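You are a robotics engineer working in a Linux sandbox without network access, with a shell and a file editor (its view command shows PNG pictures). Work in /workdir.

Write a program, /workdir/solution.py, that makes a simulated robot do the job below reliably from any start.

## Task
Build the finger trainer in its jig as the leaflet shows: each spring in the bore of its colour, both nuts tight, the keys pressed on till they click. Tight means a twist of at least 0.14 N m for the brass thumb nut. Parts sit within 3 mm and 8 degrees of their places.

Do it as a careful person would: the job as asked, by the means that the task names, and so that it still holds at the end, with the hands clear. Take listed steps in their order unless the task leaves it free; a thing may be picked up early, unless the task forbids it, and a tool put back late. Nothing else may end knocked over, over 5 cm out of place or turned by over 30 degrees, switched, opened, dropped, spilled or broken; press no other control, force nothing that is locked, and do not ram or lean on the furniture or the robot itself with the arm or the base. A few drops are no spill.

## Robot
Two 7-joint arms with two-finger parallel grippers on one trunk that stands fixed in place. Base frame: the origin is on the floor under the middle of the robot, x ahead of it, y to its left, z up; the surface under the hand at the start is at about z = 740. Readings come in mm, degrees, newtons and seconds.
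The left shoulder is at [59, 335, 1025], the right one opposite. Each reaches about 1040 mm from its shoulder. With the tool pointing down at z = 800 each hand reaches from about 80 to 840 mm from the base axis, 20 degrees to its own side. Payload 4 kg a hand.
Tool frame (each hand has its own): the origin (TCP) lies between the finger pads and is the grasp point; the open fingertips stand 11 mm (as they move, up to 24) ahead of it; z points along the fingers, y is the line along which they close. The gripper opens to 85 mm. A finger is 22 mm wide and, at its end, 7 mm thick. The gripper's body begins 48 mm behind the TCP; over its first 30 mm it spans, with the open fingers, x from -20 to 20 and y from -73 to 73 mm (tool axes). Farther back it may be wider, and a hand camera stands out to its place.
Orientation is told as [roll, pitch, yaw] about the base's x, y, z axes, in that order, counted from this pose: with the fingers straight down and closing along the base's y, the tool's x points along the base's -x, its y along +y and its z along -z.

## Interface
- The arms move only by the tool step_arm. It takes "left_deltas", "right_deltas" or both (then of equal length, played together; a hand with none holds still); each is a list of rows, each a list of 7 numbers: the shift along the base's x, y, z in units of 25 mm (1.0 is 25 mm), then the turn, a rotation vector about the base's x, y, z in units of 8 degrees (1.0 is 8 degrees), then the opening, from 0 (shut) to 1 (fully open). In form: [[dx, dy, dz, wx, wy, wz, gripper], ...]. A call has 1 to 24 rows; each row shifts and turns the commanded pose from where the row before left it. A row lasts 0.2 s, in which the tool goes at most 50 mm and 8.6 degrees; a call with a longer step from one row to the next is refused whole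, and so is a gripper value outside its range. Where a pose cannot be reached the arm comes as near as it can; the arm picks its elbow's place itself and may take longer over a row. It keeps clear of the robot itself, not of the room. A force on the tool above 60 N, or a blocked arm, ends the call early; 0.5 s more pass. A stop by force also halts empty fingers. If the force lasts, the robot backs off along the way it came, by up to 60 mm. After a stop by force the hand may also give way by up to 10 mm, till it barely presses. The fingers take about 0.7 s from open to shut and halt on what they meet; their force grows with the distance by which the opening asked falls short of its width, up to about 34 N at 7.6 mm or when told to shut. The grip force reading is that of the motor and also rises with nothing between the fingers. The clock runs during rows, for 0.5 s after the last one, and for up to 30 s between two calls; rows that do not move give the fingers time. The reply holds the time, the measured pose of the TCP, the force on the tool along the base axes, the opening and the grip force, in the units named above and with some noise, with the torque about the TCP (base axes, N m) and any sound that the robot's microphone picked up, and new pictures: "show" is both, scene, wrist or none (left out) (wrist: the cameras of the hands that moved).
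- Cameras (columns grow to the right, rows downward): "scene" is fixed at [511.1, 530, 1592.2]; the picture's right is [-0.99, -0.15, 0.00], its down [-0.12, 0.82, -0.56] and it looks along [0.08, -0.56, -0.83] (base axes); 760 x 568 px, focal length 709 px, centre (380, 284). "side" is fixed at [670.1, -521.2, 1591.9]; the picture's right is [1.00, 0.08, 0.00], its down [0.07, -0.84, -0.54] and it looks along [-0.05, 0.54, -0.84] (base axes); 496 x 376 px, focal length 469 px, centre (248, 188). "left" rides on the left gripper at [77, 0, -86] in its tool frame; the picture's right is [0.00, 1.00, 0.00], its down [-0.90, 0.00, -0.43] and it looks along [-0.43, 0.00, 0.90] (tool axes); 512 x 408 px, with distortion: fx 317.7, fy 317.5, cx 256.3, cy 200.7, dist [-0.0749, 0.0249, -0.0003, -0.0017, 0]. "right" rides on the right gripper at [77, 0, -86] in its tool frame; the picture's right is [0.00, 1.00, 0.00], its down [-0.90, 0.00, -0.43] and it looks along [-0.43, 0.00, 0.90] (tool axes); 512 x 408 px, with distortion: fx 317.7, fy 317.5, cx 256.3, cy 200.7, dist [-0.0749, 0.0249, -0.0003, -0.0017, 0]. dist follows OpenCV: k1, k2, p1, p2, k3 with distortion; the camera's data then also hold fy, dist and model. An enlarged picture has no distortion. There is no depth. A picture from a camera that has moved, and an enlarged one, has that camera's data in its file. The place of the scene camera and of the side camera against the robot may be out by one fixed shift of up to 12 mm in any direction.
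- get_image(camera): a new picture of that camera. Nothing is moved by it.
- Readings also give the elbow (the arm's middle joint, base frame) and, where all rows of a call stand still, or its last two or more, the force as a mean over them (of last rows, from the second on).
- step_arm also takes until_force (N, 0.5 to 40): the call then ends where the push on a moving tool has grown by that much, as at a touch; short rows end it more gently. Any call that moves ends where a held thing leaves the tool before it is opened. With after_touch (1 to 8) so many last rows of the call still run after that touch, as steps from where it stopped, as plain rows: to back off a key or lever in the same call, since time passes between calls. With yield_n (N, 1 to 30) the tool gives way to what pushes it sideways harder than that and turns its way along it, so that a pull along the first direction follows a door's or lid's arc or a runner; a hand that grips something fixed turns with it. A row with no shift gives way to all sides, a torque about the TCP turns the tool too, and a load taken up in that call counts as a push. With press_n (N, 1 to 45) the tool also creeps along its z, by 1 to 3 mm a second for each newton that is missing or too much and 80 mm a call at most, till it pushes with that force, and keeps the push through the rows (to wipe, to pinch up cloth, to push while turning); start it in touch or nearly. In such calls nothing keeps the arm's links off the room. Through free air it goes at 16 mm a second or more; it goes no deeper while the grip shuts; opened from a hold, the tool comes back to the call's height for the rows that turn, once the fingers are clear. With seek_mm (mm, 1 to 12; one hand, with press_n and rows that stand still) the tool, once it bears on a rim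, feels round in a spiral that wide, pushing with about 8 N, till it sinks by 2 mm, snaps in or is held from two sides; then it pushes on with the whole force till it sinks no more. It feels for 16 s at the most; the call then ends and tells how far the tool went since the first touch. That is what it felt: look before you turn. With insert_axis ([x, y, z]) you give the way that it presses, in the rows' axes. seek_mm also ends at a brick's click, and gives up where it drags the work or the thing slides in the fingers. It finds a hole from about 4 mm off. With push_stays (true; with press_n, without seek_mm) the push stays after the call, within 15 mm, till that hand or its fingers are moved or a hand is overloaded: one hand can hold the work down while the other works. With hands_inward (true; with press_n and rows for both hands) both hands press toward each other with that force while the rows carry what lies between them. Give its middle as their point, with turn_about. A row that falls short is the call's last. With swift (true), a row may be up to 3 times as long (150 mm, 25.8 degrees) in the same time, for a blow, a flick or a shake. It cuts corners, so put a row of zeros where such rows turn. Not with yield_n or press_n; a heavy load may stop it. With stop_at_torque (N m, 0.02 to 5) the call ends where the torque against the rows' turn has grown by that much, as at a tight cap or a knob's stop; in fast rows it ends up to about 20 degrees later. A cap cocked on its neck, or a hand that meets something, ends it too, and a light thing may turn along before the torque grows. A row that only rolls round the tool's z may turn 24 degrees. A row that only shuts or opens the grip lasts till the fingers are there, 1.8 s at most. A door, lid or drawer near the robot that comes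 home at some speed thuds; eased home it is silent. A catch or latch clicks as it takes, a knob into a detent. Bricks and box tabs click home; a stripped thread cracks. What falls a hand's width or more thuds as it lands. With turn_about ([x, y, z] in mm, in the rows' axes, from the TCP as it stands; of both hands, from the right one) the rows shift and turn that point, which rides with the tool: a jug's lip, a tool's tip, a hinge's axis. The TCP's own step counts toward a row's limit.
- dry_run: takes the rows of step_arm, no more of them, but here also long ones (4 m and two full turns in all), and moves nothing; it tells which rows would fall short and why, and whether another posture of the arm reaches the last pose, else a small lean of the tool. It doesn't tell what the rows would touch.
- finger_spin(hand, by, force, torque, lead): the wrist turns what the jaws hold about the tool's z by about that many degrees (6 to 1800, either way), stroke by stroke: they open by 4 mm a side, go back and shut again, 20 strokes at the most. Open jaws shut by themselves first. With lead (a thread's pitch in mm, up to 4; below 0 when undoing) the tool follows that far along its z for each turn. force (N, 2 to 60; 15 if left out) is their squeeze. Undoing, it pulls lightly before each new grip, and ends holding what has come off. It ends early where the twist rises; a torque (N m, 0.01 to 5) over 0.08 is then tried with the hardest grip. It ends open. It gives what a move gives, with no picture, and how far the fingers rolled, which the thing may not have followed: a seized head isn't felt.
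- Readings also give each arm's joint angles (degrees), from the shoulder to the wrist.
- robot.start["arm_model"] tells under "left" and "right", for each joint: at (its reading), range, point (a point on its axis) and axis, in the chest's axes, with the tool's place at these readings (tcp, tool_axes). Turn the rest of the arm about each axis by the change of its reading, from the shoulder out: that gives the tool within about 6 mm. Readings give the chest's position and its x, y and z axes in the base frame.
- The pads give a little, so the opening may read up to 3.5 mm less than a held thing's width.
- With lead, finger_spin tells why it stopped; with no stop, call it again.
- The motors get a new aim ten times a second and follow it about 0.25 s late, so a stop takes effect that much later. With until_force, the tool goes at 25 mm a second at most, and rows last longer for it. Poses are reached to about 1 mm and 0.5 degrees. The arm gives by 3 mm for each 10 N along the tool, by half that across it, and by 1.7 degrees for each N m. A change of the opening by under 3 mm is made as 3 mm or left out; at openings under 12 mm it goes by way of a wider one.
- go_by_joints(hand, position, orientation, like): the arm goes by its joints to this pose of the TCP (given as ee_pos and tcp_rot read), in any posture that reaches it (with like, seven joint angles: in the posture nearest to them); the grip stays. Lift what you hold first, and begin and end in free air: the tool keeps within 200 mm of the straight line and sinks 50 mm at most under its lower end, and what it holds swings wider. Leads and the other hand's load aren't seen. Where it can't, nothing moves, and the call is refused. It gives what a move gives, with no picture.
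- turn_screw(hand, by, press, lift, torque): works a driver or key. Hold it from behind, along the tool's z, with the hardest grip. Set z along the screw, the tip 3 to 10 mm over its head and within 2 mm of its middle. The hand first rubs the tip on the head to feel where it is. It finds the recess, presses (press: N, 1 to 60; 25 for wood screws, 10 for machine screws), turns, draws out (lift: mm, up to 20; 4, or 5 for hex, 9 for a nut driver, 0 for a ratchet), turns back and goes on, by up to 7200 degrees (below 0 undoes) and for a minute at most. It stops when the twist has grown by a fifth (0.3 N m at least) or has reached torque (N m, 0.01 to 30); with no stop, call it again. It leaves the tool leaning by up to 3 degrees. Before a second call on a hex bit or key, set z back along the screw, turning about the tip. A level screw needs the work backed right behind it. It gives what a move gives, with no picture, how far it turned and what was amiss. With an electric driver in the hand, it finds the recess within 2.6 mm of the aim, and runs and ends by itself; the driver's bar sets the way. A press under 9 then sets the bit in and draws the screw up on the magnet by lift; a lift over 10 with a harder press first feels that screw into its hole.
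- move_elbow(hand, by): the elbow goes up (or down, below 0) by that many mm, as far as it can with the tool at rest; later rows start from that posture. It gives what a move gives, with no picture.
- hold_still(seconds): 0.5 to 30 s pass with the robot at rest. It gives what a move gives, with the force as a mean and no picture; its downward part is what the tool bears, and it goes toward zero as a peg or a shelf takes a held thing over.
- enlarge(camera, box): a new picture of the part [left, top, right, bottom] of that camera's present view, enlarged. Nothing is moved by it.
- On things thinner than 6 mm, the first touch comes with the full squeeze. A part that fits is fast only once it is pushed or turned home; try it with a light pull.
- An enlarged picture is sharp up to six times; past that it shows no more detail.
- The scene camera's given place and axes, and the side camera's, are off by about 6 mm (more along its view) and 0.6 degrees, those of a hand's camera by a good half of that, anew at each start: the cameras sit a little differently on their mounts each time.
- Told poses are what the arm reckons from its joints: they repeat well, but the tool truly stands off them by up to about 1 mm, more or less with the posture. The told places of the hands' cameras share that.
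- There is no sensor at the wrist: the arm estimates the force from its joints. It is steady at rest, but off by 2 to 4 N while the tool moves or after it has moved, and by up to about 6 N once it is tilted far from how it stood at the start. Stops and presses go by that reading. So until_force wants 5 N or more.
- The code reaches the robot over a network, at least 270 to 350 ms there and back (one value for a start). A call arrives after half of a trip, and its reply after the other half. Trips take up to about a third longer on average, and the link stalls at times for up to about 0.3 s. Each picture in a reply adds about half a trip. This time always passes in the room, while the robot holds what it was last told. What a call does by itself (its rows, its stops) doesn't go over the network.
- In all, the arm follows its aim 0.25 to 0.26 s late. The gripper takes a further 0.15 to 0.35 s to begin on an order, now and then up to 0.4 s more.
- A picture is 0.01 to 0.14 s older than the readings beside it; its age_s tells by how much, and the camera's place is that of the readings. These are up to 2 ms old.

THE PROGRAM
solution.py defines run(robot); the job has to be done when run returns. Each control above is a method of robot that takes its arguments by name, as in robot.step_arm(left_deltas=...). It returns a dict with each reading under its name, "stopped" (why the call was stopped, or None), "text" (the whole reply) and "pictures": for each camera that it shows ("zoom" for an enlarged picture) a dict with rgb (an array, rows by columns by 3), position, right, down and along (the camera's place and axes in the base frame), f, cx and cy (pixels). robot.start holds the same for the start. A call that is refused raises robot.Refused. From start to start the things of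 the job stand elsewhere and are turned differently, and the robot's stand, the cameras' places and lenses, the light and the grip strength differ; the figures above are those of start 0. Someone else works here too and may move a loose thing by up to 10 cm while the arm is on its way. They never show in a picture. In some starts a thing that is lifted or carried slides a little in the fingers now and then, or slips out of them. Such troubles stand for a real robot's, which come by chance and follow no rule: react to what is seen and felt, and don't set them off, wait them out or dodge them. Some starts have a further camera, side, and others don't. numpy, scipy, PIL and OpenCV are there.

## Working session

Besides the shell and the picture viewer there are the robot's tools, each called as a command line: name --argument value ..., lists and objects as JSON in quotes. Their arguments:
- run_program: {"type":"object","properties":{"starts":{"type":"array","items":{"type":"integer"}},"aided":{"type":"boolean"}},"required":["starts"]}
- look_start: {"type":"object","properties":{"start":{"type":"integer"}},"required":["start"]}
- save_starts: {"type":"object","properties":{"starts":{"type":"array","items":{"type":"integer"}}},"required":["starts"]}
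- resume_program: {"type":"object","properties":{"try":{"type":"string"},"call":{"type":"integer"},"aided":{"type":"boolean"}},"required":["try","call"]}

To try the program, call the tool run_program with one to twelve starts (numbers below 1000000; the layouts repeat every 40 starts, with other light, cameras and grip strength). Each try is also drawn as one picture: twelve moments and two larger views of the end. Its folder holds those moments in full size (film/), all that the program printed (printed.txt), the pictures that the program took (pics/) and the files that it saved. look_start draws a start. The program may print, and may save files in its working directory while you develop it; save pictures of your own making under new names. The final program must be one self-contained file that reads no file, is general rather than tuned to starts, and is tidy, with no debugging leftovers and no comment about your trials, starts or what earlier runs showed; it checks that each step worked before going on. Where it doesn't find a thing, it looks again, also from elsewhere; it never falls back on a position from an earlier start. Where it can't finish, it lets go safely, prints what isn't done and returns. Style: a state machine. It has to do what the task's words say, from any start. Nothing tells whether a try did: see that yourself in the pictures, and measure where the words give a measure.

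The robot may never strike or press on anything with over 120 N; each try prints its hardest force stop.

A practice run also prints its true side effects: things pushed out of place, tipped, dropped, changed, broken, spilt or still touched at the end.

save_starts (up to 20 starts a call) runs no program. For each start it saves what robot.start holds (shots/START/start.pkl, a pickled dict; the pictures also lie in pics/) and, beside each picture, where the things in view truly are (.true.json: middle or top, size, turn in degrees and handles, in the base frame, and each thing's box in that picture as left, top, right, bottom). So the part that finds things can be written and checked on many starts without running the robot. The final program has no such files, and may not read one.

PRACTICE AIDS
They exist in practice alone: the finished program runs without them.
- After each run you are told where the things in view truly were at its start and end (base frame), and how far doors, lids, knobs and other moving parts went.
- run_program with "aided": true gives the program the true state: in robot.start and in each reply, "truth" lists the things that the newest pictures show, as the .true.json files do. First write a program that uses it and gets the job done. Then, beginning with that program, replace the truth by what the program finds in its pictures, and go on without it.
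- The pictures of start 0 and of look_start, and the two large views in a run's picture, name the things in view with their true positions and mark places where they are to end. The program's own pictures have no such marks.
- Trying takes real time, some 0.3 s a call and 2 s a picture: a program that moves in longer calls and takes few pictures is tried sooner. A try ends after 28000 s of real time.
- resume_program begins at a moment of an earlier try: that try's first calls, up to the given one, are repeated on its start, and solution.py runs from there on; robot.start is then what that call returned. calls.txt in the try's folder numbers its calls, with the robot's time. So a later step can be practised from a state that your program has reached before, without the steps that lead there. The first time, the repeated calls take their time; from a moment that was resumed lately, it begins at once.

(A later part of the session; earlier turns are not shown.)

```bash
cd /workdir && cat src/e_parts.py
```

```text
# ----------------------------------------------------------------------------
# The kinds of part, and the leaflet's steps
# ----------------------------------------------------------------------------

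@dataclass(frozen=True, eq=False)
class Kind:
    """How a thing is known in a picture."""
    name: str
    colour: str
    size: tuple                 # half length, half width, height
    areas: tuple                # least and most mm² of its colour
    outline: Callable
    marks: dict                 # points on it that show a colour
    raised: float = 0.0         # how far its tray or its rest holds it over the table
    body: Body | None = None

    @property
    def long(self):
        return self.size[0] > self.size[1]

    @property
    def middle(self):
        return Z * self.size[2] / 2

    def box(self, where):
        return corners(where, *self.size)

    def resting(self, place, yaw, tilt):
        """The pose in which it rests at that tilt, with its middle over a place on the table."""
        axes = turn(Z, yaw) @ turn(self.body.hinge, tilt)
        return pose(place + Z * self.body.rests[tilt], axes) @ pose(-self.middle)

    def screen(self, where):
        """The box that the part fills, with a little margin, as it hides things from a camera."""
        far = np.add(self.size, 1.0)
        return where, (-far[0], -far[1], -1.0), far


@dataclass(frozen=True, eq=False)
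class Pinch:
    """One way of setting the fingers on a part."""
    angles: tuple       # the tool's attitude against the part
    x: float            # where along the part
    cost: float


@dataclass(frozen=True, eq=False)
class Clasp:
    """One way of setting the fingers on a part that has fallen."""
    across: np.ndarray      # the part's axis along which they close
    width: float            # as the jaws read it
    bearing: np.ndarray     # twelve points midway between where the pads may bear
    cost: float = 0.0
    floor: float = -np.inf  # under this height the part is wider, so the pads stay over it


@dataclass(frozen=True, eq=False)
class Grip:
    """How a part is held."""
    waist: float        # the height that comes between the pads
    lowest: float       # the height of the pads' lowest corner
    width: float        # as the jaws read it
    squeeze: float      # the opening asked for
    opening: float      # on the way to it
    alike: tuple        # turns about its upright that leave it the same
    pinches: tuple
    clasps: tuple
    play: tuple = (1, 0.5, 1, 0.5, 3, 0)    # how far it may shift and turn in the fingers, in its own axes


@dataclass(frozen=True, eq=False)
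class Seat:
    """Where a part goes; heights are those of its foot over the frame's foot."""
    entry: float            # where it first meets what it goes on
    height: float           # where it comes to rest when it is put on
    base: Callable          # the outline of what it goes on
    base_height: float      # of that outline's origin
    base_size: tuple
    standoffs: tuple        # from where both may show: away from the camera, toward the robot
    fitted: Callable        # its own outline once it is on


@dataclass(frozen=True, eq=False)
class Step:
    text: str
    kind: Kind
    grip: Grip
    seat: Seat
    x: float = 0.0
    tighten: bool = False


JIG = Kind("jig", "orange", JIG_BLOCK, (2000, 8000), jig_outline,
           {"orange": np.r_[spots((-84, 84), (0,), JIG_DEPTH), spots((75.5, 77), (-11, 11), JIG_DEPTH)]}, JIG_FLOOR)
FRAME = Kind("frame", "red", (78, 12, STUD_TOP), (15, 800), frame_outline,
             {colour: spots((x - 4, x, x + 4), (-10.3, 10.3), FRAME_HEIGHT) for colour, x in BORES.items()},
             0.0, FRAME_BODY)
SPRINGS = {colour: Kind(f"{colour} spring", colour, (6.5, 6.5, 40), (25, 800), spring_outline,
                        {colour: ring(5.6, 39.5)}, TRAY_HEIGHT, SPRING_BODIES[colour])
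           for colour in BORES}
PLUNGER = Kind("plunger", "white", (7.5, 7.5, 42), (25, 600), plunger_outline,
               {"white": np.r_[ring(1.5, 42), ring(6, 16)]}, TRAY_HEIGHT - 12, PLUNGER_BODY)
PLATE = Kind("plate", "white", (78, 12, PLATE_THICKNESS), (1200, 5000), plate_outline,
             {"white": spots((-48, -22, 0, 22, 48), (-8, 8), PLATE_THICKNESS)}, 12.0, PLATE_BODY)
NUT = Kind("nut", "brass", (9, 9, 24), (100, 750), nut_outline, {"brass": ring(6, 24)}, 0.0, NUT_BODY)
KEY = Kind("key", "teal", (9.5, 9.5, 14), (150, 700), key_outline, {"teal": ring(5, 14)}, 0.0, KEY_BODY)

ROUND = tuple(range(0, 360, 15))
LEANING = tuple(Pinch((0, pitch, 0), 0, abs(pitch - WORK_PITCH) / 4) for pitch in (-18, -24, -12, -30, -6, 0, -38))
BY_POST = tuple(Pinch((side + yaw, pitch, 0), -STUD_X, abs(yaw) / 5 - pitch / 4)
                for yaw, pitch, side in product((0, 15, -15), (-22, -30, -38), (90, -90)))
BY_EDGES = tuple(Pinch((0, pitch, side * roll), x, roll / 2 - pitch / 5 + abs(x) / 6) for roll, pitch, side, x
                 in product((0, 5, 9, 12, 15, 18, 21), (-18, -28), (1, -1), (0, 25, -25)))
STRETCH = np.linspace(-5.5, 5.5, 12)
FRAME_CLASPS = tuple(Clasp(X, 16.0, spots((x,), (0,), 46 + STRETCH), 0, 36.5) for x in (STUD_X, -STUD_X))
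SPRING_CLASPS = (*(Clasp(Y, 12.7, spots((0,), (0,), z + STRETCH)) for z in (28, 12)), Clasp(Z, 39.7, ring(5.5, 20), 6))
PLUNGER_CLASPS = (Clasp(Y, 7.6, spots((0,), (0,), 32 + STRETCH), 0, 18.5),
                  Clasp(Y, 14.7, ring(2.5, 0) @ turn(X, 90) + 14 * Z, 5), Clasp(Z, 41.7, ring(2.5, 21), 6))
PLATE_CLASPS = tuple(Clasp(Y, 24.5, spots(x + STRETCH, (0,), 4), abs(x) / 8) for x in (0, 25, -25, 50, -50))
NUT_CLASPS = (Clasp(Y, 18.2, spots((0,), (0,), 18 + STRETCH)), Clasp(Z, 24.2, ring(5, 12), 3))
KEY_CLASPS = (Clasp(Y, 18.8, spots((0,), (0,), 7 + STRETCH)), Clasp(Z, 14.0, ring(6, 7), 3))
FRAME_GRIP = Grip(46, 35.6, 16.0, 0, 30, (0,), BY_POST, FRAME_CLASPS, (0.5, 1, 1, 3, 3, 3))
SPRING_GRIP = Grip(33, 26.8, 12.7, 9, 28, ROUND, LEANING, SPRING_CLASPS)
PLUNGER_GRIP = Grip(34, 25.5, 7.6, 0, 24, ROUND, LEANING, PLUNGER_CLASPS)
PLATE_GRIP = Grip(3, -4.0, 24.5, 0, 37, (0, 180), BY_EDGES, PLATE_CLASPS, (1, 0.5, 1, 0, 3, 1.5))
NUT_GRIP = Grip(17, 8.5, 18.2, 0, 32, ROUND, LEANING, NUT_CLASPS)
KEY_GRIP = Grip(7, 1.6, 18.8, 0, 32, ROUND, LEANING, KEY_CLASPS)

SPRING_HEIGHT, PLUNGER_HEIGHT, NUT_HEIGHT, KEY_HEIGHT = 8.0, 36.0, POST_TOP + PLATE_THICKNESS, 70.5
CLOSE_BY = ((8, 0), (18, 0), (12, 12), (12, -12))
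FRAME_SEAT = Seat(JIG_DEPTH, 0, jig_outline, 0, JIG_BLOCK, ((40, 0), (60, 0), (50, 15)), frame_top_outline)
SPRING_SEAT = Seat(FRAME_HEIGHT, SPRING_HEIGHT, bore_outline, 0, (9, 12, FRAME_HEIGHT), CLOSE_BY, spring_top_outline)
PLUNGER_SEAT = Seat(48, PLUNGER_HEIGHT, spring_top_outline, SPRING_HEIGHT, (7, 7, 40), CLOSE_BY, plunger_outline)
PLATE_SEAT = Seat(78, POST_TOP, filled_frame_outline, 0, (78, 12, STUD_TOP),
                  ((50, 50), (50, -25), (50, -40), (50, 75), (50, -60)), plate_edge_outline)
NUT_SEAT = Seat(STUD_TOP, 64.3, stud_outline, 0, (6, 6, STUD_TOP), CLOSE_BY, nut_top_outline)
KEY_SEAT = Seat(78, 75.5, plunger_top_outline, PLUNGER_HEIGHT, (6, 6, 42), CLOSE_BY, key_outline)

STEPS = (
    Step("put the frame in the jig", FRAME, FRAME_GRIP, FRAME_SEAT),
    *(Step(f"put in the {colour} spring", SPRINGS[colour], SPRING_GRIP, SPRING_SEAT, BORES[colour])
      for colour in reversed(BORES)),
    *(Step(f"put a plunger on the {colour} spring", PLUNGER, PLUNGER_GRIP, PLUNGER_SEAT, BORES[colour])
      for colour in reversed(BORES)),
    Step("put on the guide plate", PLATE, PLATE_GRIP, PLATE_SEAT),
    Step("put on the nut at the square end", NUT, NUT_GRIP, NUT_SEAT, -STUD_X),
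    Step("put on the nut at the round end", NUT, NUT_GRIP, NUT_SEAT, STUD_X),
    Step("tighten the nut at the square end", NUT, NUT_GRIP, NUT_SEAT, -STUD_X, tighten=True),
    Step("tighten the nut at the round end", NUT, NUT_GRIP, NUT_SEAT, STUD_X, tighten=True),
    *(Step(f"press on the key over the {colour} spring", KEY, KEY_GRIP, KEY_SEAT, x) for colour, x in BORES.items()),
)


# ----------------------------------------------------------------------------
# Finding things
# ----------------------------------------------------------------------------

TOLD_TABLE_HEIGHT = 740.0


@dataclass(eq=False)
class Lead:
    """A patch of colour that may be a part."""
    kind: Kind
    where: np.ndarray
    likely: bool


def grown(mask, pixels):
    kernel = cv2.getStructuringElement(cv2.MORPH_ELLIPSE, (2 * pixels + 1,) * 2)
    return cv2.dilate(mask.astype(np.uint8), kernel) > 0


def patches(mask, thinnest):
    """The mask's patches, with small gaps closed and thin lines left out."""
    solid = grown(~grown(~grown(mask, 2), 2 + thinnest), thinnest)
    count, labels, stats, _ = cv2.connectedComponentsWithStats(solid.astype(np.uint8))
    return [labels == label for label in range(1, count) if 15 < stats[label, cv2.CC_STAT_AREA] < 30000]


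def frame_by_labels(view, red_label):
    """The pose at which the frame's row of labels fits round a red patch, or None."""
    around = pose_grid(red_label @ pose(-BORES["red"] * X), red_label, (0, 14, 2), (1, 14, 2), (5, 180, 5))
    shown = []
    for colour, points in FRAME.marks.items():
        tint = cv2.GaussianBlur(grown(view.mask(colour), 1).astype(np.float32), (0, 0), 1.5, borderType=0)
        shown.append(view.sample(tint, view.project(apply_each(around, points))).mean(1))
    merit = np.sort(shown, 0)[:-1].mean(0)
    return around[merit.argmax()] if merit.max() > 0.2 else None


def marks_shown(view, kind, where):
    return float(np.mean([view.share(colour, apply(where, points)) for colour, points in kind.marks.items()]))


def locate(view, outline, guess, reach, turn_reach=0.0, rise=0.3):
    """Finds an upright thing within reach of a guess; gives its pose and how well it fits."""
    step = max(0.4, reach / 12)
    ranges = [(0, reach, step), (1, reach, step)] + [(5, turn_reach, 0.75 * step)] * (turn_reach > 0)
    found = best_match(view, outline, guess, pose_grid(guess, guess, *ranges), 0.85 * step)
    return fit_outline([(view, outline)], found, [2, 2, rise, 0, 0, min(turn_reach, 2)])


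def identify(view, kind, guesses, reach):
    """The pose of the part near one of the guesses; None if its shape or its colours aren't there."""
    best, best_merit = None, 0.0
    for guess in guesses:
        where, quality = locate(view, kind.outline, guess, reach, kind.long * reach / 2, 3.0 if kind is JIG else 0.3)
        if kind.long:
            slid = best_match(view, kind.outline, where, pose_grid(where, where, (0, 30, 0.5)), 0.5)
            where, quality = fit_outline([(view, kind.outline)], slid, [2, 2, 3.0 if kind is JIG else 0.3, 0, 0, 2])
        shown = marks_shown(view, kind, where)
        if quality > 0.6 and shown > 0.3 and quality + shown > best_merit:
            best, best_merit = where, quality + shown
    return best


def colour_miss(views, body):
    """A measure, for many poses at once, of about how many mm a body's skin lies off its colours."""
    distances = {}
    for view, colour in product(views, body.skin):
        gap = max(1, int(view.focal[0] / 300))
        distances[view, colour] = cv2.distanceTransform(
            grown(~grown(view.mask(colour), gap), gap).astype(np.uint8), cv2.DIST_L2, 3)

    def miss(poses):
        total, count, spread = 30.0, 1.0, 0.0
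        for (view, colour), distance in distances.items():
            points = apply_each(poses, body.skin[colour][:, 0])
            ways = np.einsum("cij,nj->cni", poses[:, :3, :3], body.skin[colour][:, 1])
            shown = (ways * unit(view.eye - points)).sum(-1) >= 0.2 * (ways * ways).sum(-1)
            pixels, scale = view.project(points), view.scale_at(points.mean((0, 1)))
            off = view.sample(distance, pixels) / scale
            total, count = total + (shown * 8 * np.log1p(off / 8)).sum(1), count + shown.sum(1)
            spread += np.sqrt(pixels.var(1).sum(1)) * np.linalg.norm(points.mean(1) - view.eye, axis=1) / view.focal[0]
        return total / count - body.coiled * 0.2 * (spread / len(distances) - 15)

    return miss


def refit(views, kind, guess, spread):
    """Fits the outline of a part that may lie anyhow; the spread is in the base's axes."""
    reaches = (4.0, 3.0) * kind.long + (2.0, 1.5, 1.0, 0.7, 0.5, 0.4)
    return fit_outline([(view, kind.body.outline) for view in views], guess, spread,
                       pose(apply(guess, kind.middle)), reaches)


def spun_level(kind, where):
    """The same pose, with a round part turned about its own axis till its y is level."""
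    if kind.long:
        return where
    return pose(place_of(where), turn(Z, heading(where[:3, 2])) @ turn(Y, tilt_of(where)))


def rough_poses(kind, lead, miss):
    """A few unlike poses near a lead at which the part's skin fills its colours."""
    middle = np.concatenate(list(kind.body.skin.values()))[:, 0].mean(0)
    if kind.long:
        turns = [lead[:3, :3] @ turn(X, roll) for roll in ((0, 60, -60, 100, -100) if kind is FRAME else (0, 30, -30))]
    else:
        turns = [np.eye(3), turn(X, 180)] + [turn(Z, yaw) @ turn(X, tilt) for yaw in range(0, 360, 30)
                                             for tilt in (50, 90, 130)]
    poses = np.array([pose(place_of(lead) + Z * height, axes) @ pose(-middle) for axes in turns for height in (5, 45)])
    sizes = np.r_[1, 1, 1, 3, [np.degrees(1 / max(kind.size))] * 2]
    for step in np.repeat([6, 4, 2.5, 1.5, 0.8], 5):
        moves = [pose(middle) @ small_pose(step * sizes * way) @ pose(-middle)
                 for way in np.r_[[STILL], np.eye(6), -np.eye(6)]]
        tries = poses[:, None] @ np.array(moves)
        costs = miss(tries.reshape(-1, 4, 4)).reshape(len(poses), -1)
        poses = tries[np.arange(len(poses)), costs.argmin(1)]
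    unlike = []
    for where in poses[np.argsort(costs.min(1))]:
        if all(angle_between(where[:3, 2], other[:3, 2]) > 20 or norm(apply(where, middle) - apply(other, middle)) > 5
               for other in unlike):
            unlike.append(where)
    return [spun_level(kind, where) for where in unlike[:8]]


def any_pose(views, kind, lead, table_height):
    """Poses near a lead that fit views of a part from several sides, the best first.

    A pose in which the part rests on something level is taken to be likelier than one in which it leans.
    """
    miss, fits = colour_miss(views, kind.body), []
    for rough in rough_poses(kind, lead, miss):
        where, quality = refit(views, kind, rough, [2, 2, 2, 6, 6, 6])
        where = spun_level(kind, where)
        yaw = heading(where[:3, :3] @ kind.body.hinge) - heading(kind.body.hinge)
        tilt = min(kind.body.rests, key=lambda tilt: angle_between(
            turn(Z, yaw) @ turn(kind.body.hinge, tilt) @ Z, where[:3, 2]))
        ground, rise = apply(where, kind.middle) - Z * kind.body.rests[tilt], 2.0
        if ground[2] < table_height + 3:
            ground[2], rise = table_height, 0.3
        at_rest, quality_at_rest = refit(views, kind, kind.resting(ground, yaw, tilt), [2, 2, rise, 0, 0, 6])
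        fits += [(where, quality), (at_rest, quality_at_rest + 0.08)]
    poses, qualities = map(np.array, zip(*fits))
    merits = qualities - miss(poses) / 5
    return [poses[k] for k in np.argsort(-merits) if merits[k] > 0.5]


def rise_seen(view, outline, guess):
    """How far over a pose a thing stands, by a view from the side; None if it doesn't show."""
    found = best_match(view, outline, guess, pose_grid(guess, guess, (0, 1.6, 0.4), (2, 8, 0.4)))
    where, quality = fit_outline([(view, outline)], found, [1, 0.1, 3, 0, 0, 0])
    return where[2, 3] - guess[2, 3] if quality > 0.5 else None


def hold_seen(view, step, waist, hold):
    """How a part sits in the fingers, in which it may have slid; None if it doesn't show."""
    outline, guess = step.kind.outline, view.tool @ hold
    pivot = guess @ pose(waist)
    where, quality = fit_outline([(view, outline)], guess, step.grip.play, pivot, (2.5, 1.8, 1.2, 0.8, 0.5, 0.4))
    if quality < 0.7 or norm(apply(where, waist) - place_of(pivot)) > 1.2:
        slides = pose_grid(guess, pose(place_of(pivot), view.tool[:3, :3]), (0, 7, 0.7), (2, 9, 1.5), (4, 21, 1.5))
        slid, fit = fit_outline([(view, outline)], best_match(view, outline, guess, slides, 0.5),
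                                np.multiply(step.grip.play, 2), pivot, (1.8, 1.2, 0.8, 0.5, 0.4))
        if fit > quality - 0.03:
            where, quality = slid, fit
    return inverse(view.tool) @ where if quality > 0.5 else None


class Table:
    """What has been seen on the table."""

    def __init__(self):
        self.height = TOLD_TABLE_HEIGHT
        self.jig = self.work = None
        self.leads, self.false_leads = [], []
        self.built = []         # the parts that are on, each as its kind and its pose
        self.upset = set()      # the kinds of which a part may have fallen

    def set_jig(self, where):
        self.jig = self.work = where
        self.height = where[2, 3] - JIG_FLOOR
        self.leads = []

    def solids(self):
        """Boxes round the jig and what has been built in it."""
        boxes = [(self.jig, *JIG_BASE), (self.jig, *JIG_BLOCK)]
        for kind, where in self.built:
            if kind is FRAME:
                boxes += [(where, *kind.size[:2], FRAME_HEIGHT),
                          *((where @ pose(x * X), 8, 8, STUD_TOP) for x in (STUD_X, -STUD_X))]
            else:
                boxes.append((where, *kind.size))
        return boxes

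    def is_built(self, kind, where):
        return any(part is kind and norm(apply(where, kind.middle) - apply(other, kind.middle)) < 8
                   for part, other in self.built)

    def ground(self, view, kind):
        """Two masks: where a loose part of this kind is not looked for, and on what it is likely to be."""
        ground = view.mask("wood") | view.mask("mat")
        if self.jig is None:
            return np.zeros_like(ground), ground
        trainer = view.covered_by(corners(self.jig, *TRAINER), 1.5)
        jig = view.covered_by(corners(self.jig, *JIG_BASE, -JIG_FLOOR), 3)
        if kind not in self.upset:
            return trainer, ground & ~jig
        alike = np.zeros_like(ground)
        for part, where in self.built:
            if part is kind or (kind is NUT and part.colour == "white"):
                alike |= view.covered_by(part.box(where), 1.5)
        return alike, ground | jig | trainer

    def note(self, view, wanted):
        """Replaces the leads in a whole picture by those that it shows now."""
        clear = np.zeros(view.rgb.shape[:2], bool)
        clear[:view.free_rows] = True
        inner = (~grown(~np.pad(clear, 1), 12))[1:-1, 1:-1].astype(np.float32)
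        self.leads = [lead for lead in self.leads
                      if view.sample(inner, view.project(place_of(lead.where)[None]))[0] < 0.5]
        wood = view.mask("wood")
        for kind in wanted:
            left_out, ground = self.ground(view, kind)
            for patch in patches(view.mask(kind.colour) & clear & ~left_out, 1 + (kind.colour == "white")):
                around = grown(patch, 9) & ~grown(patch, 4) & clear & ~left_out
                where = self.guess_pose(view, kind, patch, wood[around].sum() > 0.4 * around.sum())
                if where is not None and not any(near(lead, kind, where, 12) for lead in self.false_leads):
                    likely = kind in (JIG, FRAME) or ground[around].sum() > 0.6 * around.sum()
                    self.leads = [lead for lead in self.leads if not near(lead, kind, where, 12 + kind.size[0] / 2)]
                    self.leads.append(Lead(kind, where, likely))

    def guess_pose(self, view, kind, patch, in_tray):
        """Where a part stands that shows as this patch; None if its size is not the part's."""
        foot = self.height + kind.raised * (kind.long or in_tray)
        points = view.point_at(np.argwhere(patch)[:, ::-1], foot + kind.size[2] / 2)
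        area = len(points) / view.scale_at(points.mean(0)) ** 2
        spreads, directions = np.linalg.eigh(np.cov(points[:, :2].T))
        width, length = np.sqrt(12 * np.abs(spreads))
        where = pose([*points.mean(0)[:2], foot], turn(Z, heading(directions[:, 1]) * kind.long))
        most = 1.8 if kind in self.upset else 1.0       # a fallen part may touch one of its colour
        if not kind.areas[0] < area < most * kind.areas[1] or length > most * (2.6 * kind.size[0] + kind.size[2]):
            return None
        if kind is FRAME:
            return frame_by_labels(view, where)
        return None if kind.long and not 1.2 / most < width / kind.size[1] < 3.4 * most else where

    def guesses(self, view, lead):
        """The poses that a lead leaves open."""
        if lead.kind is JIG:
            return [lead.where, lead.where @ pose(axes=turn(Z, 180))]
        if lead.kind is PLATE:
            off_its_rest = view.point_at(view.project(place_of(lead.where)), self.height)
            return [lead.where, pose(off_its_rest, lead.where[:3, :3])]
        return [lead.where]

    def nearest_lead(self, kind, place, unlikely_too):
        leads = [lead for lead in self.leads if lead.kind is kind and (lead.likely or unlikely_too)]
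        return min(leads, key=lambda lead: norm(place_of(lead.where) - place), default=None)

    def doubt(self, kind):
        """From now on a part of this kind may lie anyhow, also where none was found before."""
        self.false_leads.clear()
        if kind is not JIG:
            self.upset.add(kind)

    def rule_out(self, lead):
        self.false_leads.append(lead)
        self.leads = [other for other in self.leads if not near(other, lead.kind, lead.where, 1)]

    def clear(self, kind, where):
        """Forgets the leads at the place from which a part has been taken."""
        self.leads = [lead for lead in self.leads if not near(lead, kind, where @ pose(kind.middle), 10 + kind.size[0])]


def near(lead, kind, where, distance):
    return lead.kind is kind and norm((place_of(lead.where) - place_of(where))[:2]) < distance
```

```bash
cd /workdir && cat src/f_planning.py src/z_dev.py
```

```text
# ----------------------------------------------------------------------------
# Choosing a grip
# ----------------------------------------------------------------------------

HOVER, STANDOFF_HEIGHT = 32.0, 50.0
SET_DOWN_COST, ARM_CHANGE_COST, FAILED_GRIP_COST, QUARTER_TURN_COST = 18.0, 6.0, 25.0, 20.0
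RESCUE_PITCHES = (-60, -55, -48, -38, -28, -18, -8, 0, 8)
PAD_SHIFTS = np.array(list(product(np.arange(-10, 11, 2.5), (0,), np.arange(-3, 15, 1.0))))


@dataclass(eq=False)
class Plan:
    arm: Arm
    grip: Grip
    part: np.ndarray            # where the part is
    waist: np.ndarray           # its point between the pads
    hold: np.ndarray            # the part in the tool's axes
    flip: float | None = None   # its turn against the frame; None if it has to be set down and taken anew
    rest: float | None = None   # for a fallen part, the tilt at which it is to be set down

    @property
    def grasp(self):
        return self.part @ inverse(self.hold)


def pinching(point, axes, lowest, width):
    """The tool's pose with a point between its pads, and their lowest corner at a height."""
    depth = (point[2] - lowest - PAD_HALF_WIDTH * abs(axes[2, 0])) / -axes[2, 2]
    return pose(point + axes[:, 2] * (depth - fingertip_reach(width)), axes)


def strain(arm, *tools):
    """A cost that grows as the arm nears the end of its reach."""
    if not all(arm.reaches(tool) for tool in tools):
        return np.inf
    return max(max(arm.stretch(tool) for tool in tools) - 710, 0) / 3


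def lowest_with_shifts(tool, points):
    """The height of the lowest of the points on a tool, for each of the pads' shifts."""
    return apply(tool, points)[:, 2].min() + PAD_SHIFTS @ tool[2, :3]


class Planner:
    """Chooses grips and free places, from whole pictures of a part and what is round it."""

    def __init__(self, table, views, step, part):
        self.table, self.step, self.part = table, step, part
        self.solids = table.solids()
        self.maps = []
        for view in views:
            taken = ~view.mask("mat") & ~view.covered_by(step.kind.box(part), 2)
            for box in self.solids:
                taken &= ~view.covered_by(corners(*box, table.height - box[0][2, 3]), 1.5)
            taken[view.free_rows:] = False
            self.maps.append((view, np.stack([self.gaps(view, taken), self.gaps(view, taken & ~view.mask("wood"))], -1)))

    def gaps(self, view, taken):
        """For each pixel, how many mm it is from the nearest thing."""
        free = ~grown(~grown(~taken, 2), 2)
        scale = view.scale_at(view.point_at(view.centre, self.table.height))
        return cv2.distanceTransform(free.astype(np.uint8), cv2.DIST_L2, 3) / scale

    def room(self, points, unseen):
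        """How far points are from loose things; one picture that shows the table behind a point clears it."""
        room = np.full(len(points), -1.0)
        over_trays = points[:, 2] > self.table.height + TRAY_HEIGHT + 1.5
        for view, gaps in self.maps:
            pixels = view.project(points)
            shown = ((pixels > 0) & (pixels < (CAMERA_SIZE[0], view.free_rows))).all(1)
            low, high = view.sample(gaps, pixels).T
            room = np.maximum(room, np.where(shown, np.where(over_trays, high, low), -1))
        return np.where(room < 0, unseen, room)

    def clearance(self, points):
        return np.min([box_distance(points, *box) for box in self.solids], 0)

    def crowding(self, tool, opening):
        """A cost for a hand that comes near other things; endless if it meets the table or the trainer."""
        points = apply(tool, hand_points(opening))
        heights, clearance = points[:, 2] - self.table.height, self.clearance(points)
        if heights.min() < 0.3 or clearance.min() < 1.5:
            return np.inf
        nearness = np.clip(1 - np.minimum(self.room(points, np.inf), clearance) / 4, 0, 1)
        return float((nearness * np.clip(1 - heights / 75, 0, 1) ** 2).sum())

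    def cheapest(self, options, arm_at_work, failed, wariness):
        """Of plans with their first costs, the best one, or None; failed lists grasps that came to nothing."""
        best, least = None, np.inf
        for cost, plan in sorted(options, key=lambda option: option[0]):
            if cost >= least:
                break
            arm, grasp = plan.arm, plan.grasp
            cost += (ARM_CHANGE_COST * (arm is not arm_at_work) + strain(arm, grasp, shifted(grasp, Z * HOVER))
                     + abs(wrap(attitude_angles(grasp[:3, :3])[0] - 90 * arm.side)) / 60
                     + FAILED_GRIP_COST * sum(abs(step_between(grasp, other)).max() < 20 for other in failed))
            if cost < least:
                cost += wariness * self.crowding(grasp, plan.grip.opening)
            if cost < least:
                best, least = plan, cost
        return best

    # A part that stands upright

    def way_in(self, arm, hold, angles):
        """The cost of putting the part on as it is held, and its turn against the frame."""
        step, options = self.step, [(SET_DOWN_COST, None)]
        for flip in (0, 180) if 180 in step.grip.alike else (0,):
            entry = self.table.work @ pose([step.x, 0, step.seat.entry], turn(Z, flip)) @ inverse(hold)
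            if angles[1] > -35:
                options.append((strain(arm, shifted(entry, Z * 15)), flip))
        return min(options, key=lambda option: option[0])

    def best_grip(self, arms, arm_at_work, failed):
        """The best plan for taking an upright part, or None."""
        grip, options = self.step.grip, []
        for arm, pinch in product(arms, grip.pinches):
            angles, waist = pinch.angles, np.array([pinch.x, 0, grip.waist])
            table_needs = 1 + (grip.opening / 2 + PAD_THICKNESS) * abs(np.sin(np.radians(angles[2])))
            lowest = max(grip.lowest, self.table.height + table_needs - self.part[2, 3])
            if lowest <= grip.lowest + 6:
                hold = inverse(pinching(waist, attitude(*angles), lowest, grip.width))
                way_cost, flip = self.way_in(arm, hold, angles)
                options += [(way_cost + pinch.cost, Plan(arm, grip, self.part @ pose(axes=turn(Z, spin)), waist, hold, flip))
                            for spin in grip.alike]
        return self.cheapest(options, arm_at_work, failed, 1)

    # A part that has fallen

    def yaws_at_rest(self, arm, tilt):
        """A part is laid down with its top to the arm's side: from there the arm can stand it up."""
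        if tilt % 180 == 0:
            return heading(self.table.work[:3, 0]) + np.arange(0, 360, 90 if self.step.kind.long else 45)
        return [90 * arm.side - heading(turn(self.step.kind.body.hinge, tilt) @ Z)]

    def alike_poses(self):
        """The poses that a fallen part can be said to have; a spring's ends are alike."""
        kind, poses = self.step.kind, [self.part]
        if kind in SPRINGS.values():
            poses.append(self.part @ pose(Z * kind.size[2], turn(X, 180)))
        spins = ROUND if not kind.long and abs(self.part[2, 2]) > 0.9 else (0,)
        return [where @ pose(axes=turn(Z, spin)) for where in poses for spin in spins]

    def rescues(self, arm, part, clasp, axes):
        """Plans, with their costs, for taking a fallen part with the tool in these axes."""
        kind, tip = self.step.kind, Z * fingertip_reach(clasp.width)
        waist = clasp.bearing.mean(0)
        tool = pose(apply(part, waist), axes) @ pose(-tip)
        on_part, hand = inverse(part) @ tool, hand_points(clasp.width)
        on_pads = apply(inverse(on_part), clasp.bearing) - tip - PAD_SHIFTS[:, None]
        borne = ((abs(on_pads[..., 0]) < PAD_HALF_WIDTH - 1) & (on_pads[..., 2] < -1.5)).sum(1)
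        pads = spots((-PAD_HALF_WIDTH, PAD_HALF_WIDTH), (0,), (0, -PAD_LENGTH)) + tip
        possible = ((borne >= 4) & (lowest_with_shifts(on_part, pads) > clasp.floor)
                    & (lowest_with_shifts(tool, hand) > self.table.height + 1))
        for tilt in kind.body.rests:
            downs = [kind.resting(np.zeros(3), yaw, tilt) @ on_part for yaw in self.yaws_at_rest(arm, tilt)]
            if not any(arm.can_lean(down) for down in downs):
                continue
            cost = (QUARTER_TURN_COST * abs(tilt) / 90 + clasp.cost
                    + sum(abs(attitude_angles(end[:3, :3])[1] + 10) for end in (tool, downs[0])) / 15)
            for slack, slack_cost in ((14, 0), (5, 4)):
                grip = replace(self.step.grip, width=clasp.width, opening=clasp.width + slack,
                               squeeze=self.step.grip.squeeze and clasp.width - 3.7)
                for k in np.flatnonzero(possible & (lowest_with_shifts(downs[0], hand) > 1)):
                    yield (cost + slack_cost + 12 - borne[k] + norm(PAD_SHIFTS[k] - 8 * Z) / 8,
                           Plan(arm, grip, part, waist, inverse(on_part @ pose(PAD_SHIFTS[k])), rest=tilt))

    def best_rescue(self, arms, arm_at_work, failed):
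        """The best plan for standing a fallen part up, or else for laying it where that can be done; or None."""
        options = []
        for arm, part, clasp, way, pitch in product(arms, self.alike_poses(), self.step.grip.clasps, (1, -1),
                                                    RESCUE_PITCHES):
            line = way * part[:3, :3] @ clasp.across
            tool = pose(apply(part, clasp.bearing.mean(0)),
                        attitude(heading(line) - 90, pitch, 90 - angle_between(line, Z)))
            if arm.reaches(tool @ pose(-Z * 25)):
                options += self.rescues(arm, part, clasp, tool[:3, :3])
        return self.cheapest(options, arm_at_work, failed, 4)

    def free_place(self, plan):
        """Where the part can be set down as it is held, in easy reach; None if nowhere."""
        arm, kind, tilt = plan.arm, self.step.kind, plan.rest or 0
        axis = spots(np.linspace(-1, 1, 9) * kind.size[0], (0,), (0, kind.size[2] / 2, kind.size[2]))
        best, least = None, np.inf
        for x, y, yaw in product(range(460, 680, 30), range(-330, 331, 30), self.yaws_at_rest(arm, tilt)):
            where = kind.resting(np.array([x, y, self.table.height]), yaw, tilt)
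            footprint = apply(where, axis) * [1, 1, 0] + Z * self.table.height
            room = np.minimum(self.room(footprint, 0), self.clearance(footprint)).min()
            if room < 20 or footprint[:, 0].min() < 400:
                continue
            tools = [where @ inverse(plan.hold)]
            if tilt != 0:
                tools += [pinching(apply(where, clasp.bearing.mean(0)), attitude(90 * arm.side, STEEP_PITCHES[0] + 1),
                                   self.table.height + 2, clasp.width) for clasp in self.step.grip.clasps[:1 + kind.long]]
            askew = kind.long and round(yaw - heading(self.table.work[:3, 0])) not in self.step.grip.alike
            cost = max(50 - room, 0) + 10 * askew + strain(arm, *tools) + norm(step_between(arm.aim, tools[0])) / 40
            if cost < least:
                cost += 4 * sum(self.crowding(tool, plan.grip.opening) for tool in tools)
            if cost < least:
                best, least = where, cost
        return best


# ---- development harness
import pickle, time, io, base64, traceback, sys
np.set_printoptions(precision=2, suppress=True, linewidth=200)
KNOWN=('time','_ee_pos','_tcp_rot','_contact_force','_ft_torque','_grip_width','_grip_force','_joint angles','_elbow','chest','allow a turn','mean force','stopped')
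LOG=[]
def say(*a): LOG.append(' '.join(map(str,a)))
class Spy:
    def __init__(s,robot):
        s.r=robot; s.start=robot.start; s.Refused=robot.Refused; s.log=[]; s.last=robot.start; s.tag=''; s.n=0; s.truth=robot.start.get('truth'); s.extra={'fits':[],'states':{}}; s.notes=[]
    def __getattr__(s,name):
        f=getattr(s.r,name)
        def call(**kw):
            try: r=f(**kw)
            except Exception as e: say('  REFUSED',name,e); s.n+=1; raise
            s.n+=1
            if r.get('truth'): s.truth=r['truth']
            if 'time' in r and name not in('enlarge','get_image'):
                s.last=r
                h=kw.get('hand') or ('left' if 'left_deltas' in kw else 'right')
                extra=[l for l in r['text'].split('\n') if not any(k in l.split(':')[0] for k in KNOWN)]
                o={k:v for k,v in kw.items() if 'deltas' not in k and k not in('hand','insert_axis','show')}
                rows=kw.get(h+'_deltas'); d=''
                if rows: d=f"{len(rows)}x {(np.sum(rows,0)[:3]*25).round(1)}"
                say(f"  #{s.n} {r['time']:.1f} {h[0]} {name if name!='step_arm' else ''} {d} {o or ''} -> {r[h+'_ee_pos']} {r[h+'_tcp_rot']} F{r[h+'_contact_force']} w{r[h+'_grip_width']}",(r['stopped'] or '').split('; the commanded')[0],' | '.join(extra))
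            for c,p in (r.get('pictures') or {}).items():
                if name=='step_arm': continue
                p['index']=len(s.log); q=dict(p); q['cam']=kw.get('camera',c); q['tag']=s.tag; q['call']=s.n; q['truth']=r.get('truth')
                q['rgb']=cv2.imencode('.jpg',p['rgb'],[cv2.IMWRITE_JPEG_QUALITY,97,cv2.IMWRITE_JPEG_SAMPLING_FACTOR,cv2.IMWRITE_JPEG_SAMPLING_FACTOR_444])[1]
                s.log.append(q)
            return r
        return call
    def save(s):
        pickle.dump(s.log,open('log.pkl','wb')); pickle.dump(s.extra,open('extra.pkl','wb')); open('trace.txt','w').write('\n'.join(LOG)+'\n')
def desc(T): return f"{T[:3,3]} yaw {heading(T[:3,0]):.1f} lean {np.degrees(T[:2,2]).round(1)}"
def six(T): return np.r_[T[:3,3],turn_vector(T[:3,:3])]
def named():
    G=globals(); N={k:v for k,v in G.items() if isinstance(v,(Kind,Grip,Seat,Pinch))}
    N.update({'spring'+k:v for k,v in SPRINGS.items()}); N.update({f'step{i}':v for i,v in enumerate(STEPS)}); N.update({'state'+v.name:v for v in State})
    N.update({'class'+k:v for k,v in G.items() if isinstance(v,type) and v.__module__==Job.__module__})
    return N
def freeze(job,state):
    N={id(v):k for k,v in named().items()}; b=io.BytesIO()
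    class P(pickle.Pickler):
        def persistent_id(s,o):
            if isinstance(o,Spy): return 'spy'
            if isinstance(o,dict) and ('text' in o and 'pictures' in o): return 'start'
            if isinstance(o,np.ndarray) and o.size>3000: return 'none'
            return N.get(id(o))
    P(b).dump((job,state)); return b.getvalue()
def thaw(blob,spy):
    N=dict(named(),spy=spy,start=spy.start,none=None)
    class U(pickle.Unpickler):
        def persistent_load(s,k): return N[k]
    return U(io.BytesIO(blob)).load()
def instrument(spy):
    G=globals(); init=View.__init__; fit=fit_outline; view=Arm.view
    def arm_view(arm,picture):
        v=view(arm,picture); v.index=picture.get('index')
        if v.index is not None: spy.log[v.index].update(mount=arm.mount,told=arm.told_mount,opening=v.opening,mat=arm.mat)
        return v
    Arm.view=arm_view
    def fit2(sightings,guess,*a,**k):
        T,q=fit(sightings,guess,*a,**k); o=sightings[0][1].__name__
        for v,_ in sightings: spy.extra['fits'].append((getattr(v,'index',None),o,T,q))
        say(f"    fit{len(spy.extra['fits'])-1} pic{getattr(sightings[0][0],'index',None)} {o} {desc(T)} q{q:.2f}")
        return T,q
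    G['fit_outline']=fit2
    ap=any_pose
    def ap2(views,kind,*a):
        G['fit_outline']=fit; r=ap(views,kind,*a); G['fit_outline']=fit2
        for v in views[1:2]: spy.extra['fits'].append((v.index,'body:'+kind.name,r[0] if r else a[0],float(bool(r))))
        say(f"    fit{len(spy.extra['fits'])-1} pic{views[1].index} any_pose lead",a[0][:3,3],[(apply(T,kind.middle).round(1).tolist(),round(tilt_of(T))) for T in r[:3]]); return r
    G['any_pose']=ap2
    rf=refit
    def rf2(views,kind,*a):
        n=len(spy.extra['fits']); r=rf(views,kind,*a); F=spy.extra['fits']; F[n:]=[(i,'body:'+kind.name,T,q) for i,o,T,q in F[n:]]; return r
    G['refit']=rf2
    ms=marks_shown
    def ms2(*a):
        r=ms(*a); LOG[-1]+=f" marks {r:.2f}"; return r
    G['marks_shown']=ms2
    hs=hold_seen
    def hs2(view,kind,waist,hold):
        r=hs(view,kind,waist,hold) 
        if r is not None: say('    hold change',(apply(r,waist)-apply(hold,waist)),turn_vector(r[:3,:3]@hold[:3,:3].T))
        return r
    G['hold_seen']=hs2
    def wrapstate(state):
        f=getattr(Job,state.value)
        def g(job):
            if state in(State.NEXT_STEP,State.FIND,State.SEARCH,State.TIGHTEN,State.AIM,State.INSERT,State.LOST,State.PICK,State.CHECK,State.MEASURE,State.PUSH,State.SET_DOWN): spy.extra['states'].setdefault(spy.n,freeze(job,state))
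            spy.tag=state.value+' '+(job.wanted.name if job.to_do else '')
            say(f"{state.name} [{job.step.text if job.to_do else ''}] call {spy.n} t={spy.last['time']:.0f}")
            t0=time.process_time(); r=f(job)
            if state in(State.FIND,State.SURVEY) and r is State.PICK: say('    plan',desc(job.plan.part),'tilt %.0f'%tilt_of(job.plan.part),'rest',job.plan.rest,'w',job.plan.grip.width,job.plan.grip.opening,'crowd %.1f'%job.planner.crowding(job.plan.grasp,job.plan.grip.opening),job.plan.arm.name,attitude_angles(job.plan.grasp[:3,:3]),'flip',job.plan.flip,'stretch %.0f'%job.plan.arm.stretch(job.plan.grasp),'cpu %.1f'%(time.process_time()-t0))
            if state in(State.INSERT,State.PRESS): say('    held at',(inverse(job.target)@job.arm.tool@job.plan.hold)[:3,3])
            usual={'FIND':'PICK SEARCH SURVEY','SURVEY':'PICK','SET_DOWN':'FIND','PICK':'AIM','AIM':'INSERT','INSERT':'RELEASE PRESS','CHECK':'NEXT_STEP MEASURE','MEASURE':'NEXT_STEP','TIGHTEN':'MEASURE'}.get(state.name)
            if usual and r.name not in usual and job.to_do and spy.n>20: spy.notes.append(f"{len(STEPS)-len(job.to_do)}:{state.name}>{r.name}@{spy.n}" if r is not State.SET_DOWN or state is not State.PICK else f"{len(STEPS)-len(job.to_do)}:({tilt_of(job.plan.part):.0f}>{job.plan.rest})")
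            if spy.truth and job.to_do and state in(State.PICK,State.AIM,State.INSERT,State.CHECK,State.LOST,State.TIGHTEN,State.MEASURE,State.SURVEY):
                say('    TRUTH',[(t['centre'],t['yaw'],t['tilt']) for t in spy.truth if job.step.kind.name in t['name']])
            return r
        setattr(Job,state.value,g)
    for st in State:
        if st is not State.DONE: wrapstate(st)
def run(robot):
    spy=Spy(robot); instrument(spy); t0=time.time()
    try:
        if globals().get('BLOB'):
            job,state=thaw(base64.b64decode(BLOB),spy); spy.n=BLOBN
        else: job,state=Job(spy),State.PREPARE
        if 'tweak' in globals(): state=tweak(job,state) or state
        job.run(state)
    except BaseException:
        say(traceback.format_exc()); raise
    finally:
        spy.save(); print(' '.join(spy.notes),f"| sim {spy.last['time']:.0f}s real {time.time()-t0:.0f}s calls {spy.n}")
```

```bash
cd /workdir && sed -n 1,330p src/g_job.py
```

```text
# ----------------------------------------------------------------------------
# The state machine
# ----------------------------------------------------------------------------

PARKING = (480.0, 340.0, 950.0)
LOOKOUTS_Y = (30, 200, 370, -30, -200, -370)
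LOOKOUT_ROUNDS = ((690, 330), (610, 300), (740, 260))     # x of the camera, and its height over the table
OVERVIEW_HEIGHT, TRAVEL_HEIGHT = 290.0, 150.0
NEAR_SIDE = (520.0, 150.0)      # the middle of the stretch of table on which fallen parts are stood up
THREAD_PITCH, NUT_TORQUE, PROOF_TORQUE = 0.8, 0.19, 0.26
PINCHED_PRESS, HARDEST_PRESS = 20.0, 46.0


class State(Enum):
    PREPARE = "prepare"
    NEXT_STEP = "next_step"
    SEARCH = "search"
    FIND = "find"
    SURVEY = "survey"
    PICK = "pick"
    SET_DOWN = "set_down"
    AIM = "aim"
    INSERT = "insert"
    PRESS = "press"
    RELEASE = "release"
    CHECK = "check"
    LOST = "lost"
    TIGHTEN = "tighten"
    PUSH = "push"
    MEASURE = "measure"
    GIVE_UP = "give_up"
    FINISH = "finish"
    DONE = "done"


MOST_VISITS = {State.FIND: 70, State.PICK: 16, State.AIM: 12, State.CHECK: 12, State.TIGHTEN: 4, State.PUSH: 3,
               State.MEASURE: 5}


class Job:
    """Each state is a method that does its share of the work and names the next state."""

    def __init__(self, robot):
        self.rig, self.table = Rig(robot), Table()
        self.arm = self.rig.left
        self.to_do = list(STEPS)
        self.trouble = ""
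        self.lookout_visits = Counter()
        self.lead = self.overview = self.planner = self.plan = self.target = None
        self.begin_step()

    def run(self, state=State.PREPARE):
        while state is not State.DONE:
            self.visits[state] += 1
            if self.visits[state] > MOST_VISITS.get(state, np.inf):
                state = self.fail(f"too many tries to {state.value}")
            try:
                state = getattr(self, state.value)()
            except self.rig.robot.Refused as refusal:
                state = State.DONE if state is State.FINISH else (
                    State.FINISH if state is State.GIVE_UP else self.fail(f"a move was refused: {refusal}"))

    # What the states share

    @property
    def step(self):
        return self.to_do[0]

    @property
    def wanted(self):
        return JIG if self.table.jig is None else self.step.kind

    @property
    def holding(self):
        width = self.plan.grip.width
        return self.arm.asked_opening < width - 2 < self.arm.opening < width + 3

    def begin_step(self):
        self.visits, self.failed_grasps, self.plan = Counter(), [], None
        self.hunch = place_of(self.arm.tool if self.table.jig is None else self.table.jig)
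        self.begin_search(0)

    def begin_search(self, round_number):
        self.search_round, self.lookouts = round_number, list(LOOKOUTS_Y)

    def fail(self, trouble):
        self.trouble = trouble
        return State.GIVE_UP

    def travel(self, goal, **options):
        return self.arm.travel(goal, self.table.height + TRAVEL_HEIGHT, **options)

    def hover(self, goal):
        """Travels to a pose from which something is to be measured finely."""
        return self.travel(goal, show="wrist")

    def park(self):
        arm = self.arm
        aside = pose(np.multiply(PARKING, [1, arm.side, 1]), attitude(90 * arm.side, WORK_PITCH))
        self.travel(aside)
        if arm.wrist_flipped:
            arm.unflip(aside)

    def use(self, arm):
        if arm is not self.arm:
            self.park()
            self.arm = arm

    def use_arm_for(self, y, leeway):
        if y * self.arm.side < -leeway:
            self.use(self.rig.left if y > 0 else self.rig.right)

    def look_over(self, place, height=OVERVIEW_HEIGHT):
        """Takes a whole picture from above a place, and notes what it shows."""
        if self.arm.wrist_flipped:
            self.park()
        self.travel(self.arm.over([place[0], place[1] + 0.12 * height * self.arm.side, self.table.height + height]))
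        view = self.arm.look()
        self.table.note(view, [JIG] if self.wanted is JIG else {step.kind for step in self.to_do})
        return view

    def find_from_above(self, guess):
        """Where the step's part stands on the trainer; None if it doesn't show."""
        self.use_arm_for(guess[1, 3], 40)
        self.hover(self.arm.over(place_of(guess) + Z * 220))
        where, quality = locate(self.arm.look_at(self.step.kind.box(guess), 6), self.step.seat.fitted, guess, 3)
        return where if quality > 0.5 else None

    def come_down_on(self, part, height, opening):
        """Brings the upright fingers down till their tips are at a height over a part's foot."""
        arm = self.arm
        goal = pose(place_of(part) + Z * (height + fingertip_reach(opening)), attitude(90 * arm.side))
        arm.asked_opening = opening
        self.travel(shifted(goal, Z * 25))
        arm.settle(shifted(goal, Z * 15))
        return arm.go(goal, speed=25, until_force=8) or arm.settle(goal)

    def press_home(self, hardest):
        """Pushes down, a little at a time and in line, till it clicks; then takes the load off."""
        arm, start = self.arm, self.arm.tool
        while not self.rig.clicked and arm.read("contact_force")[2] < hardest and arm.miss(start)[2] > -9:
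            if arm.shift(-0.7 * arm.miss(start) * [1, 1, 0] - 4 * Z, speed=12, loaded=True):
                break
            if self.rig.clicked:
                arm.shift(-2 * Z, speed=12, loaded=True)
        arm.go(shifted(start, Z * arm.miss(start)[2]), speed=30)

    def on_frame(self, x, height):
        return self.table.work @ pose([x, 0, height])

    def tool_at(self, height):
        """The tool's pose that has the held part's foot at this height, in line with its seat."""
        return self.target @ pose(Z * height, turn(Z, self.plan.flip)) @ inverse(self.plan.hold)

    def held_height(self):
        return (inverse(self.target) @ self.arm.tool @ self.plan.hold)[2, 3]

    def standoffs(self):
        """Poses over the seat from which it shows beside the held part, the best first."""
        arm, seat, entry = self.arm, self.step.seat, self.tool_at(self.step.seat.entry)
        base = self.on_frame(self.step.x, seat.base_height)
        tools = [arm.drawn_in(shifted(entry, Z * STANDOFF_HEIGHT - away * unit(entry[:3, 0] * [1, 1, 0]) - inward * X),
                              FULL_REACH - 4) for away, inward in seat.standoffs]

        def share_hidden(tool):
            eye = place_of(tool @ arm.mount)
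            points = apply(base, np.concatenate(seat.base(apply(inverse(base), eye)))[:, 0])
            screens = [self.step.kind.screen(tool @ self.plan.hold), *finger_boxes(tool, self.plan.grip.width)]
            return np.any([hidden_by(eye, points, *box) for box in screens], 0).mean()

        shares = [share_hidden(tool) for tool in tools]
        return [tools[k] for k in np.argsort(np.maximum(shares, min(shares) + 0.12), kind="stable")]

    def standoff(self, state):
        """A new one of the standoffs for each visit to a state."""
        standoffs = self.standoffs()
        return standoffs[max(self.visits[state] - 1, 0) % len(standoffs)]

    def measure_hold(self):
        """Looks at the part in the fingers; tells if it showed."""
        arm, plan = self.arm, self.plan
        hold = hold_seen(arm.look_at(self.step.kind.box(arm.tool @ plan.hold), 8), self.step, plan.waist, plan.hold)
        plan.hold = plan.hold if hold is None else hold
        return hold is not None

    def find_base(self, reach=3.0):
        """Looks for what the step's part goes on; gives the seat's pose, or None if it doesn't show."""
        seat = self.step.seat
        guess = self.on_frame(self.step.x, seat.base_height)
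        view = self.arm.look_at(corners(guess, *seat.base_size, 0.7 * seat.base_size[2]), 5)
        if self.holding:
            view.screens.append(self.step.kind.screen(view.tool @ self.plan.hold))
        base, quality = locate(view, seat.base, guess, reach, 1.5 * self.step.kind.long)
        return base @ pose(-Z * seat.base_height) if quality > 0.5 else None

    def put_at(self, place):
        """Sets the held part down at a place and lets go; tells if it was still held there."""
        arm, plan = self.arm, self.plan
        self.travel(shifted(place @ inverse(plan.hold), Z * HOVER))
        if self.holding:
            known = plan.rest is not None or self.measure_hold()
            down = place @ inverse(plan.hold)
            arm.go(shifted(down, Z * (6 if known else 20)))
            arm.go(shifted(down, -Z * (3 if known else 12)), speed=12, until_force=6)
        held = self.holding
        arm.grip(plan.grip.width + 14)
        arm.shift(Z * HOVER)
        return held

    def grasp_failed(self):
        """Notes the grasp, so that another is tried; after two, the part may not be standing as it should."""
        self.failed_grasps.append(self.plan.grasp)
        if len(self.failed_grasps) > 1:
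            self.table.upset.add(self.step.kind)
        return State.FIND

    def try_anew(self):
        """Aims again; but every third time the part is set down, to be looked at and taken afresh."""
        if self.visits[State.AIM] % 3:
            return State.AIM
        self.table.upset.add(self.step.kind)
        return State.SET_DOWN

    # The states

    def prepare(self):
        """Brings both hands to their sides and finds how their cameras sit."""
        for self.arm in (self.rig.right, self.rig.left):
            self.park()
            for _ in range(3):
                if self.arm.calibrate():
                    break
                self.arm.shift([50, 0, 0], rest=1)
            else:
                return self.fail(f"the {self.arm.name} camera doesn't show its fingers")
        self.begin_step()
        self.hunch[1] = 1.0
        return State.SEARCH

    def next_step(self):
        step = self.to_do.pop(0)
        if not step.tighten:
            self.table.built.append((step.kind, self.on_frame(step.x, step.seat.height)))
        self.begin_step()
        if not self.to_do:
            return State.FINISH
        return State.TIGHTEN if self.step.tighten else State.FIND

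    def search(self):
        """Looks down from the next lookout; when all have been tried, begins anew from others."""
        if not self.lookouts:
            if self.search_round + 1 == len(LOOKOUT_ROUNDS):
                return self.fail(f"the {self.wanted.name} is nowhere to be seen")
            if self.wanted is JIG or self.search_round == 0:
                self.table.doubt(self.wanted)
            self.begin_search(self.search_round + 1)
        y = min(self.lookouts, key=lambda y: abs(y - self.hunch[1]) + 300 * self.lookout_visits[y]
                + 200 * (y * self.arm.side < 0))
        self.lookouts.remove(y)
        self.lookout_visits[y] += 1
        self.use_arm_for(y, 0)
        x, height = LOOKOUT_ROUNDS[self.search_round]
        self.look_over([x, y], height)
        return State.FIND

    def find(self):
        """Follows up the nearest lead, and chooses a grip if it is the part."""
        kind, table = self.wanted, self.table
        lead = table.nearest_lead(kind, self.hunch, unlikely_too=not self.lookouts)
        if lead is None:
            self.visits[State.FIND] -= 1
            return State.SEARCH
        self.hunch = place_of(lead.where)
        self.use_arm_for(self.hunch[1], 20)
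        table.leads.remove(lead)
        view = self.look_over(self.hunch)
        seen = table.nearest_lead(kind, self.hunch, unlikely_too=True)
        if seen is None or not near(seen, kind, lead.where, 30):
            table.rule_out(lead)
            return State.FIND
        self.lead, self.overview = seen, view
        if kind in table.upset:
            return State.SURVEY
        where = identify(self.arm.look_at(kind.box(seen.where), 10), kind, table.guesses(view, seen), 7)
        if where is None:
            table.rule_out(seen)
            return State.FIND
        if kind is JIG:
            table.set_jig(where)
            table.note(view, {step.kind for step in self.to_do})
            self.begin_step()
            return State.FIND
        self.planner = Planner(table, [view], self.step, where)
        self.plan = self.planner.best_grip(self.rig.arms, self.arm, self.failed_grasps)
        return State.SURVEY if self.plan is None else State.PICK

    def survey(self):
        """Looks at a lead from three sides, for a part that may lie anyhow, and chooses how to take it."""
        arm, kind, table, lead = self.arm, self.step.kind, self.table, self.lead
        ground = pose([*lead.where[:2, 3], table.height], lead.where[:3, :3])
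        on_trainer = box_distance(place_of(ground), table.jig, *TRAINER) < 15
        space = corners(ground, kind.size[0] + 25, 30 + 30 * (kind is FRAME), 95 if on_trainer else 45)
        views, close_views = [self.overview], [arm.look_at(space)]
        for lean in (turn(X, 20), turn(X, -20)):
            self.travel(arm.over(place_of(ground) + lean @ Z * 270, lean @ attitude(90 * arm.side, WORK_PITCH)))
            views.append(arm.look())
            close_views.append(arm.look_at(space))
        poses = [where for where in any_pose(close_views, kind, lead.where, table.height)
                 if not table.is_built(kind, where)]
        self.plan = None
        if poses and tilt_of(poses[0]) < 0.5:
            self.planner = Planner(table, views, self.step, poses[0])
            self.plan = self.planner.best_grip(self.rig.arms, arm, self.failed_grasps)
        if poses and self.plan is None:
            views.append(self.look_over(np.multiply(NEAR_SIDE, [1, arm.side]), 330))
            self.planner = Planner(table, views, self.step, poses[0])
            self.plan = self.planner.best_rescue(self.rig.arms, arm, self.failed_grasps)
        if self.plan is None:
            table.rule_out(lead)
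            return State.FIND
        return State.PICK

    def pick(self):
        """Looks again from close by, grips the part and lifts it."""
        plan, kind, grip = self.plan, self.step.kind, self.plan.grip
        self.use(plan.arm)
        arm = self.arm
        arm.asked_opening = grip.opening
```

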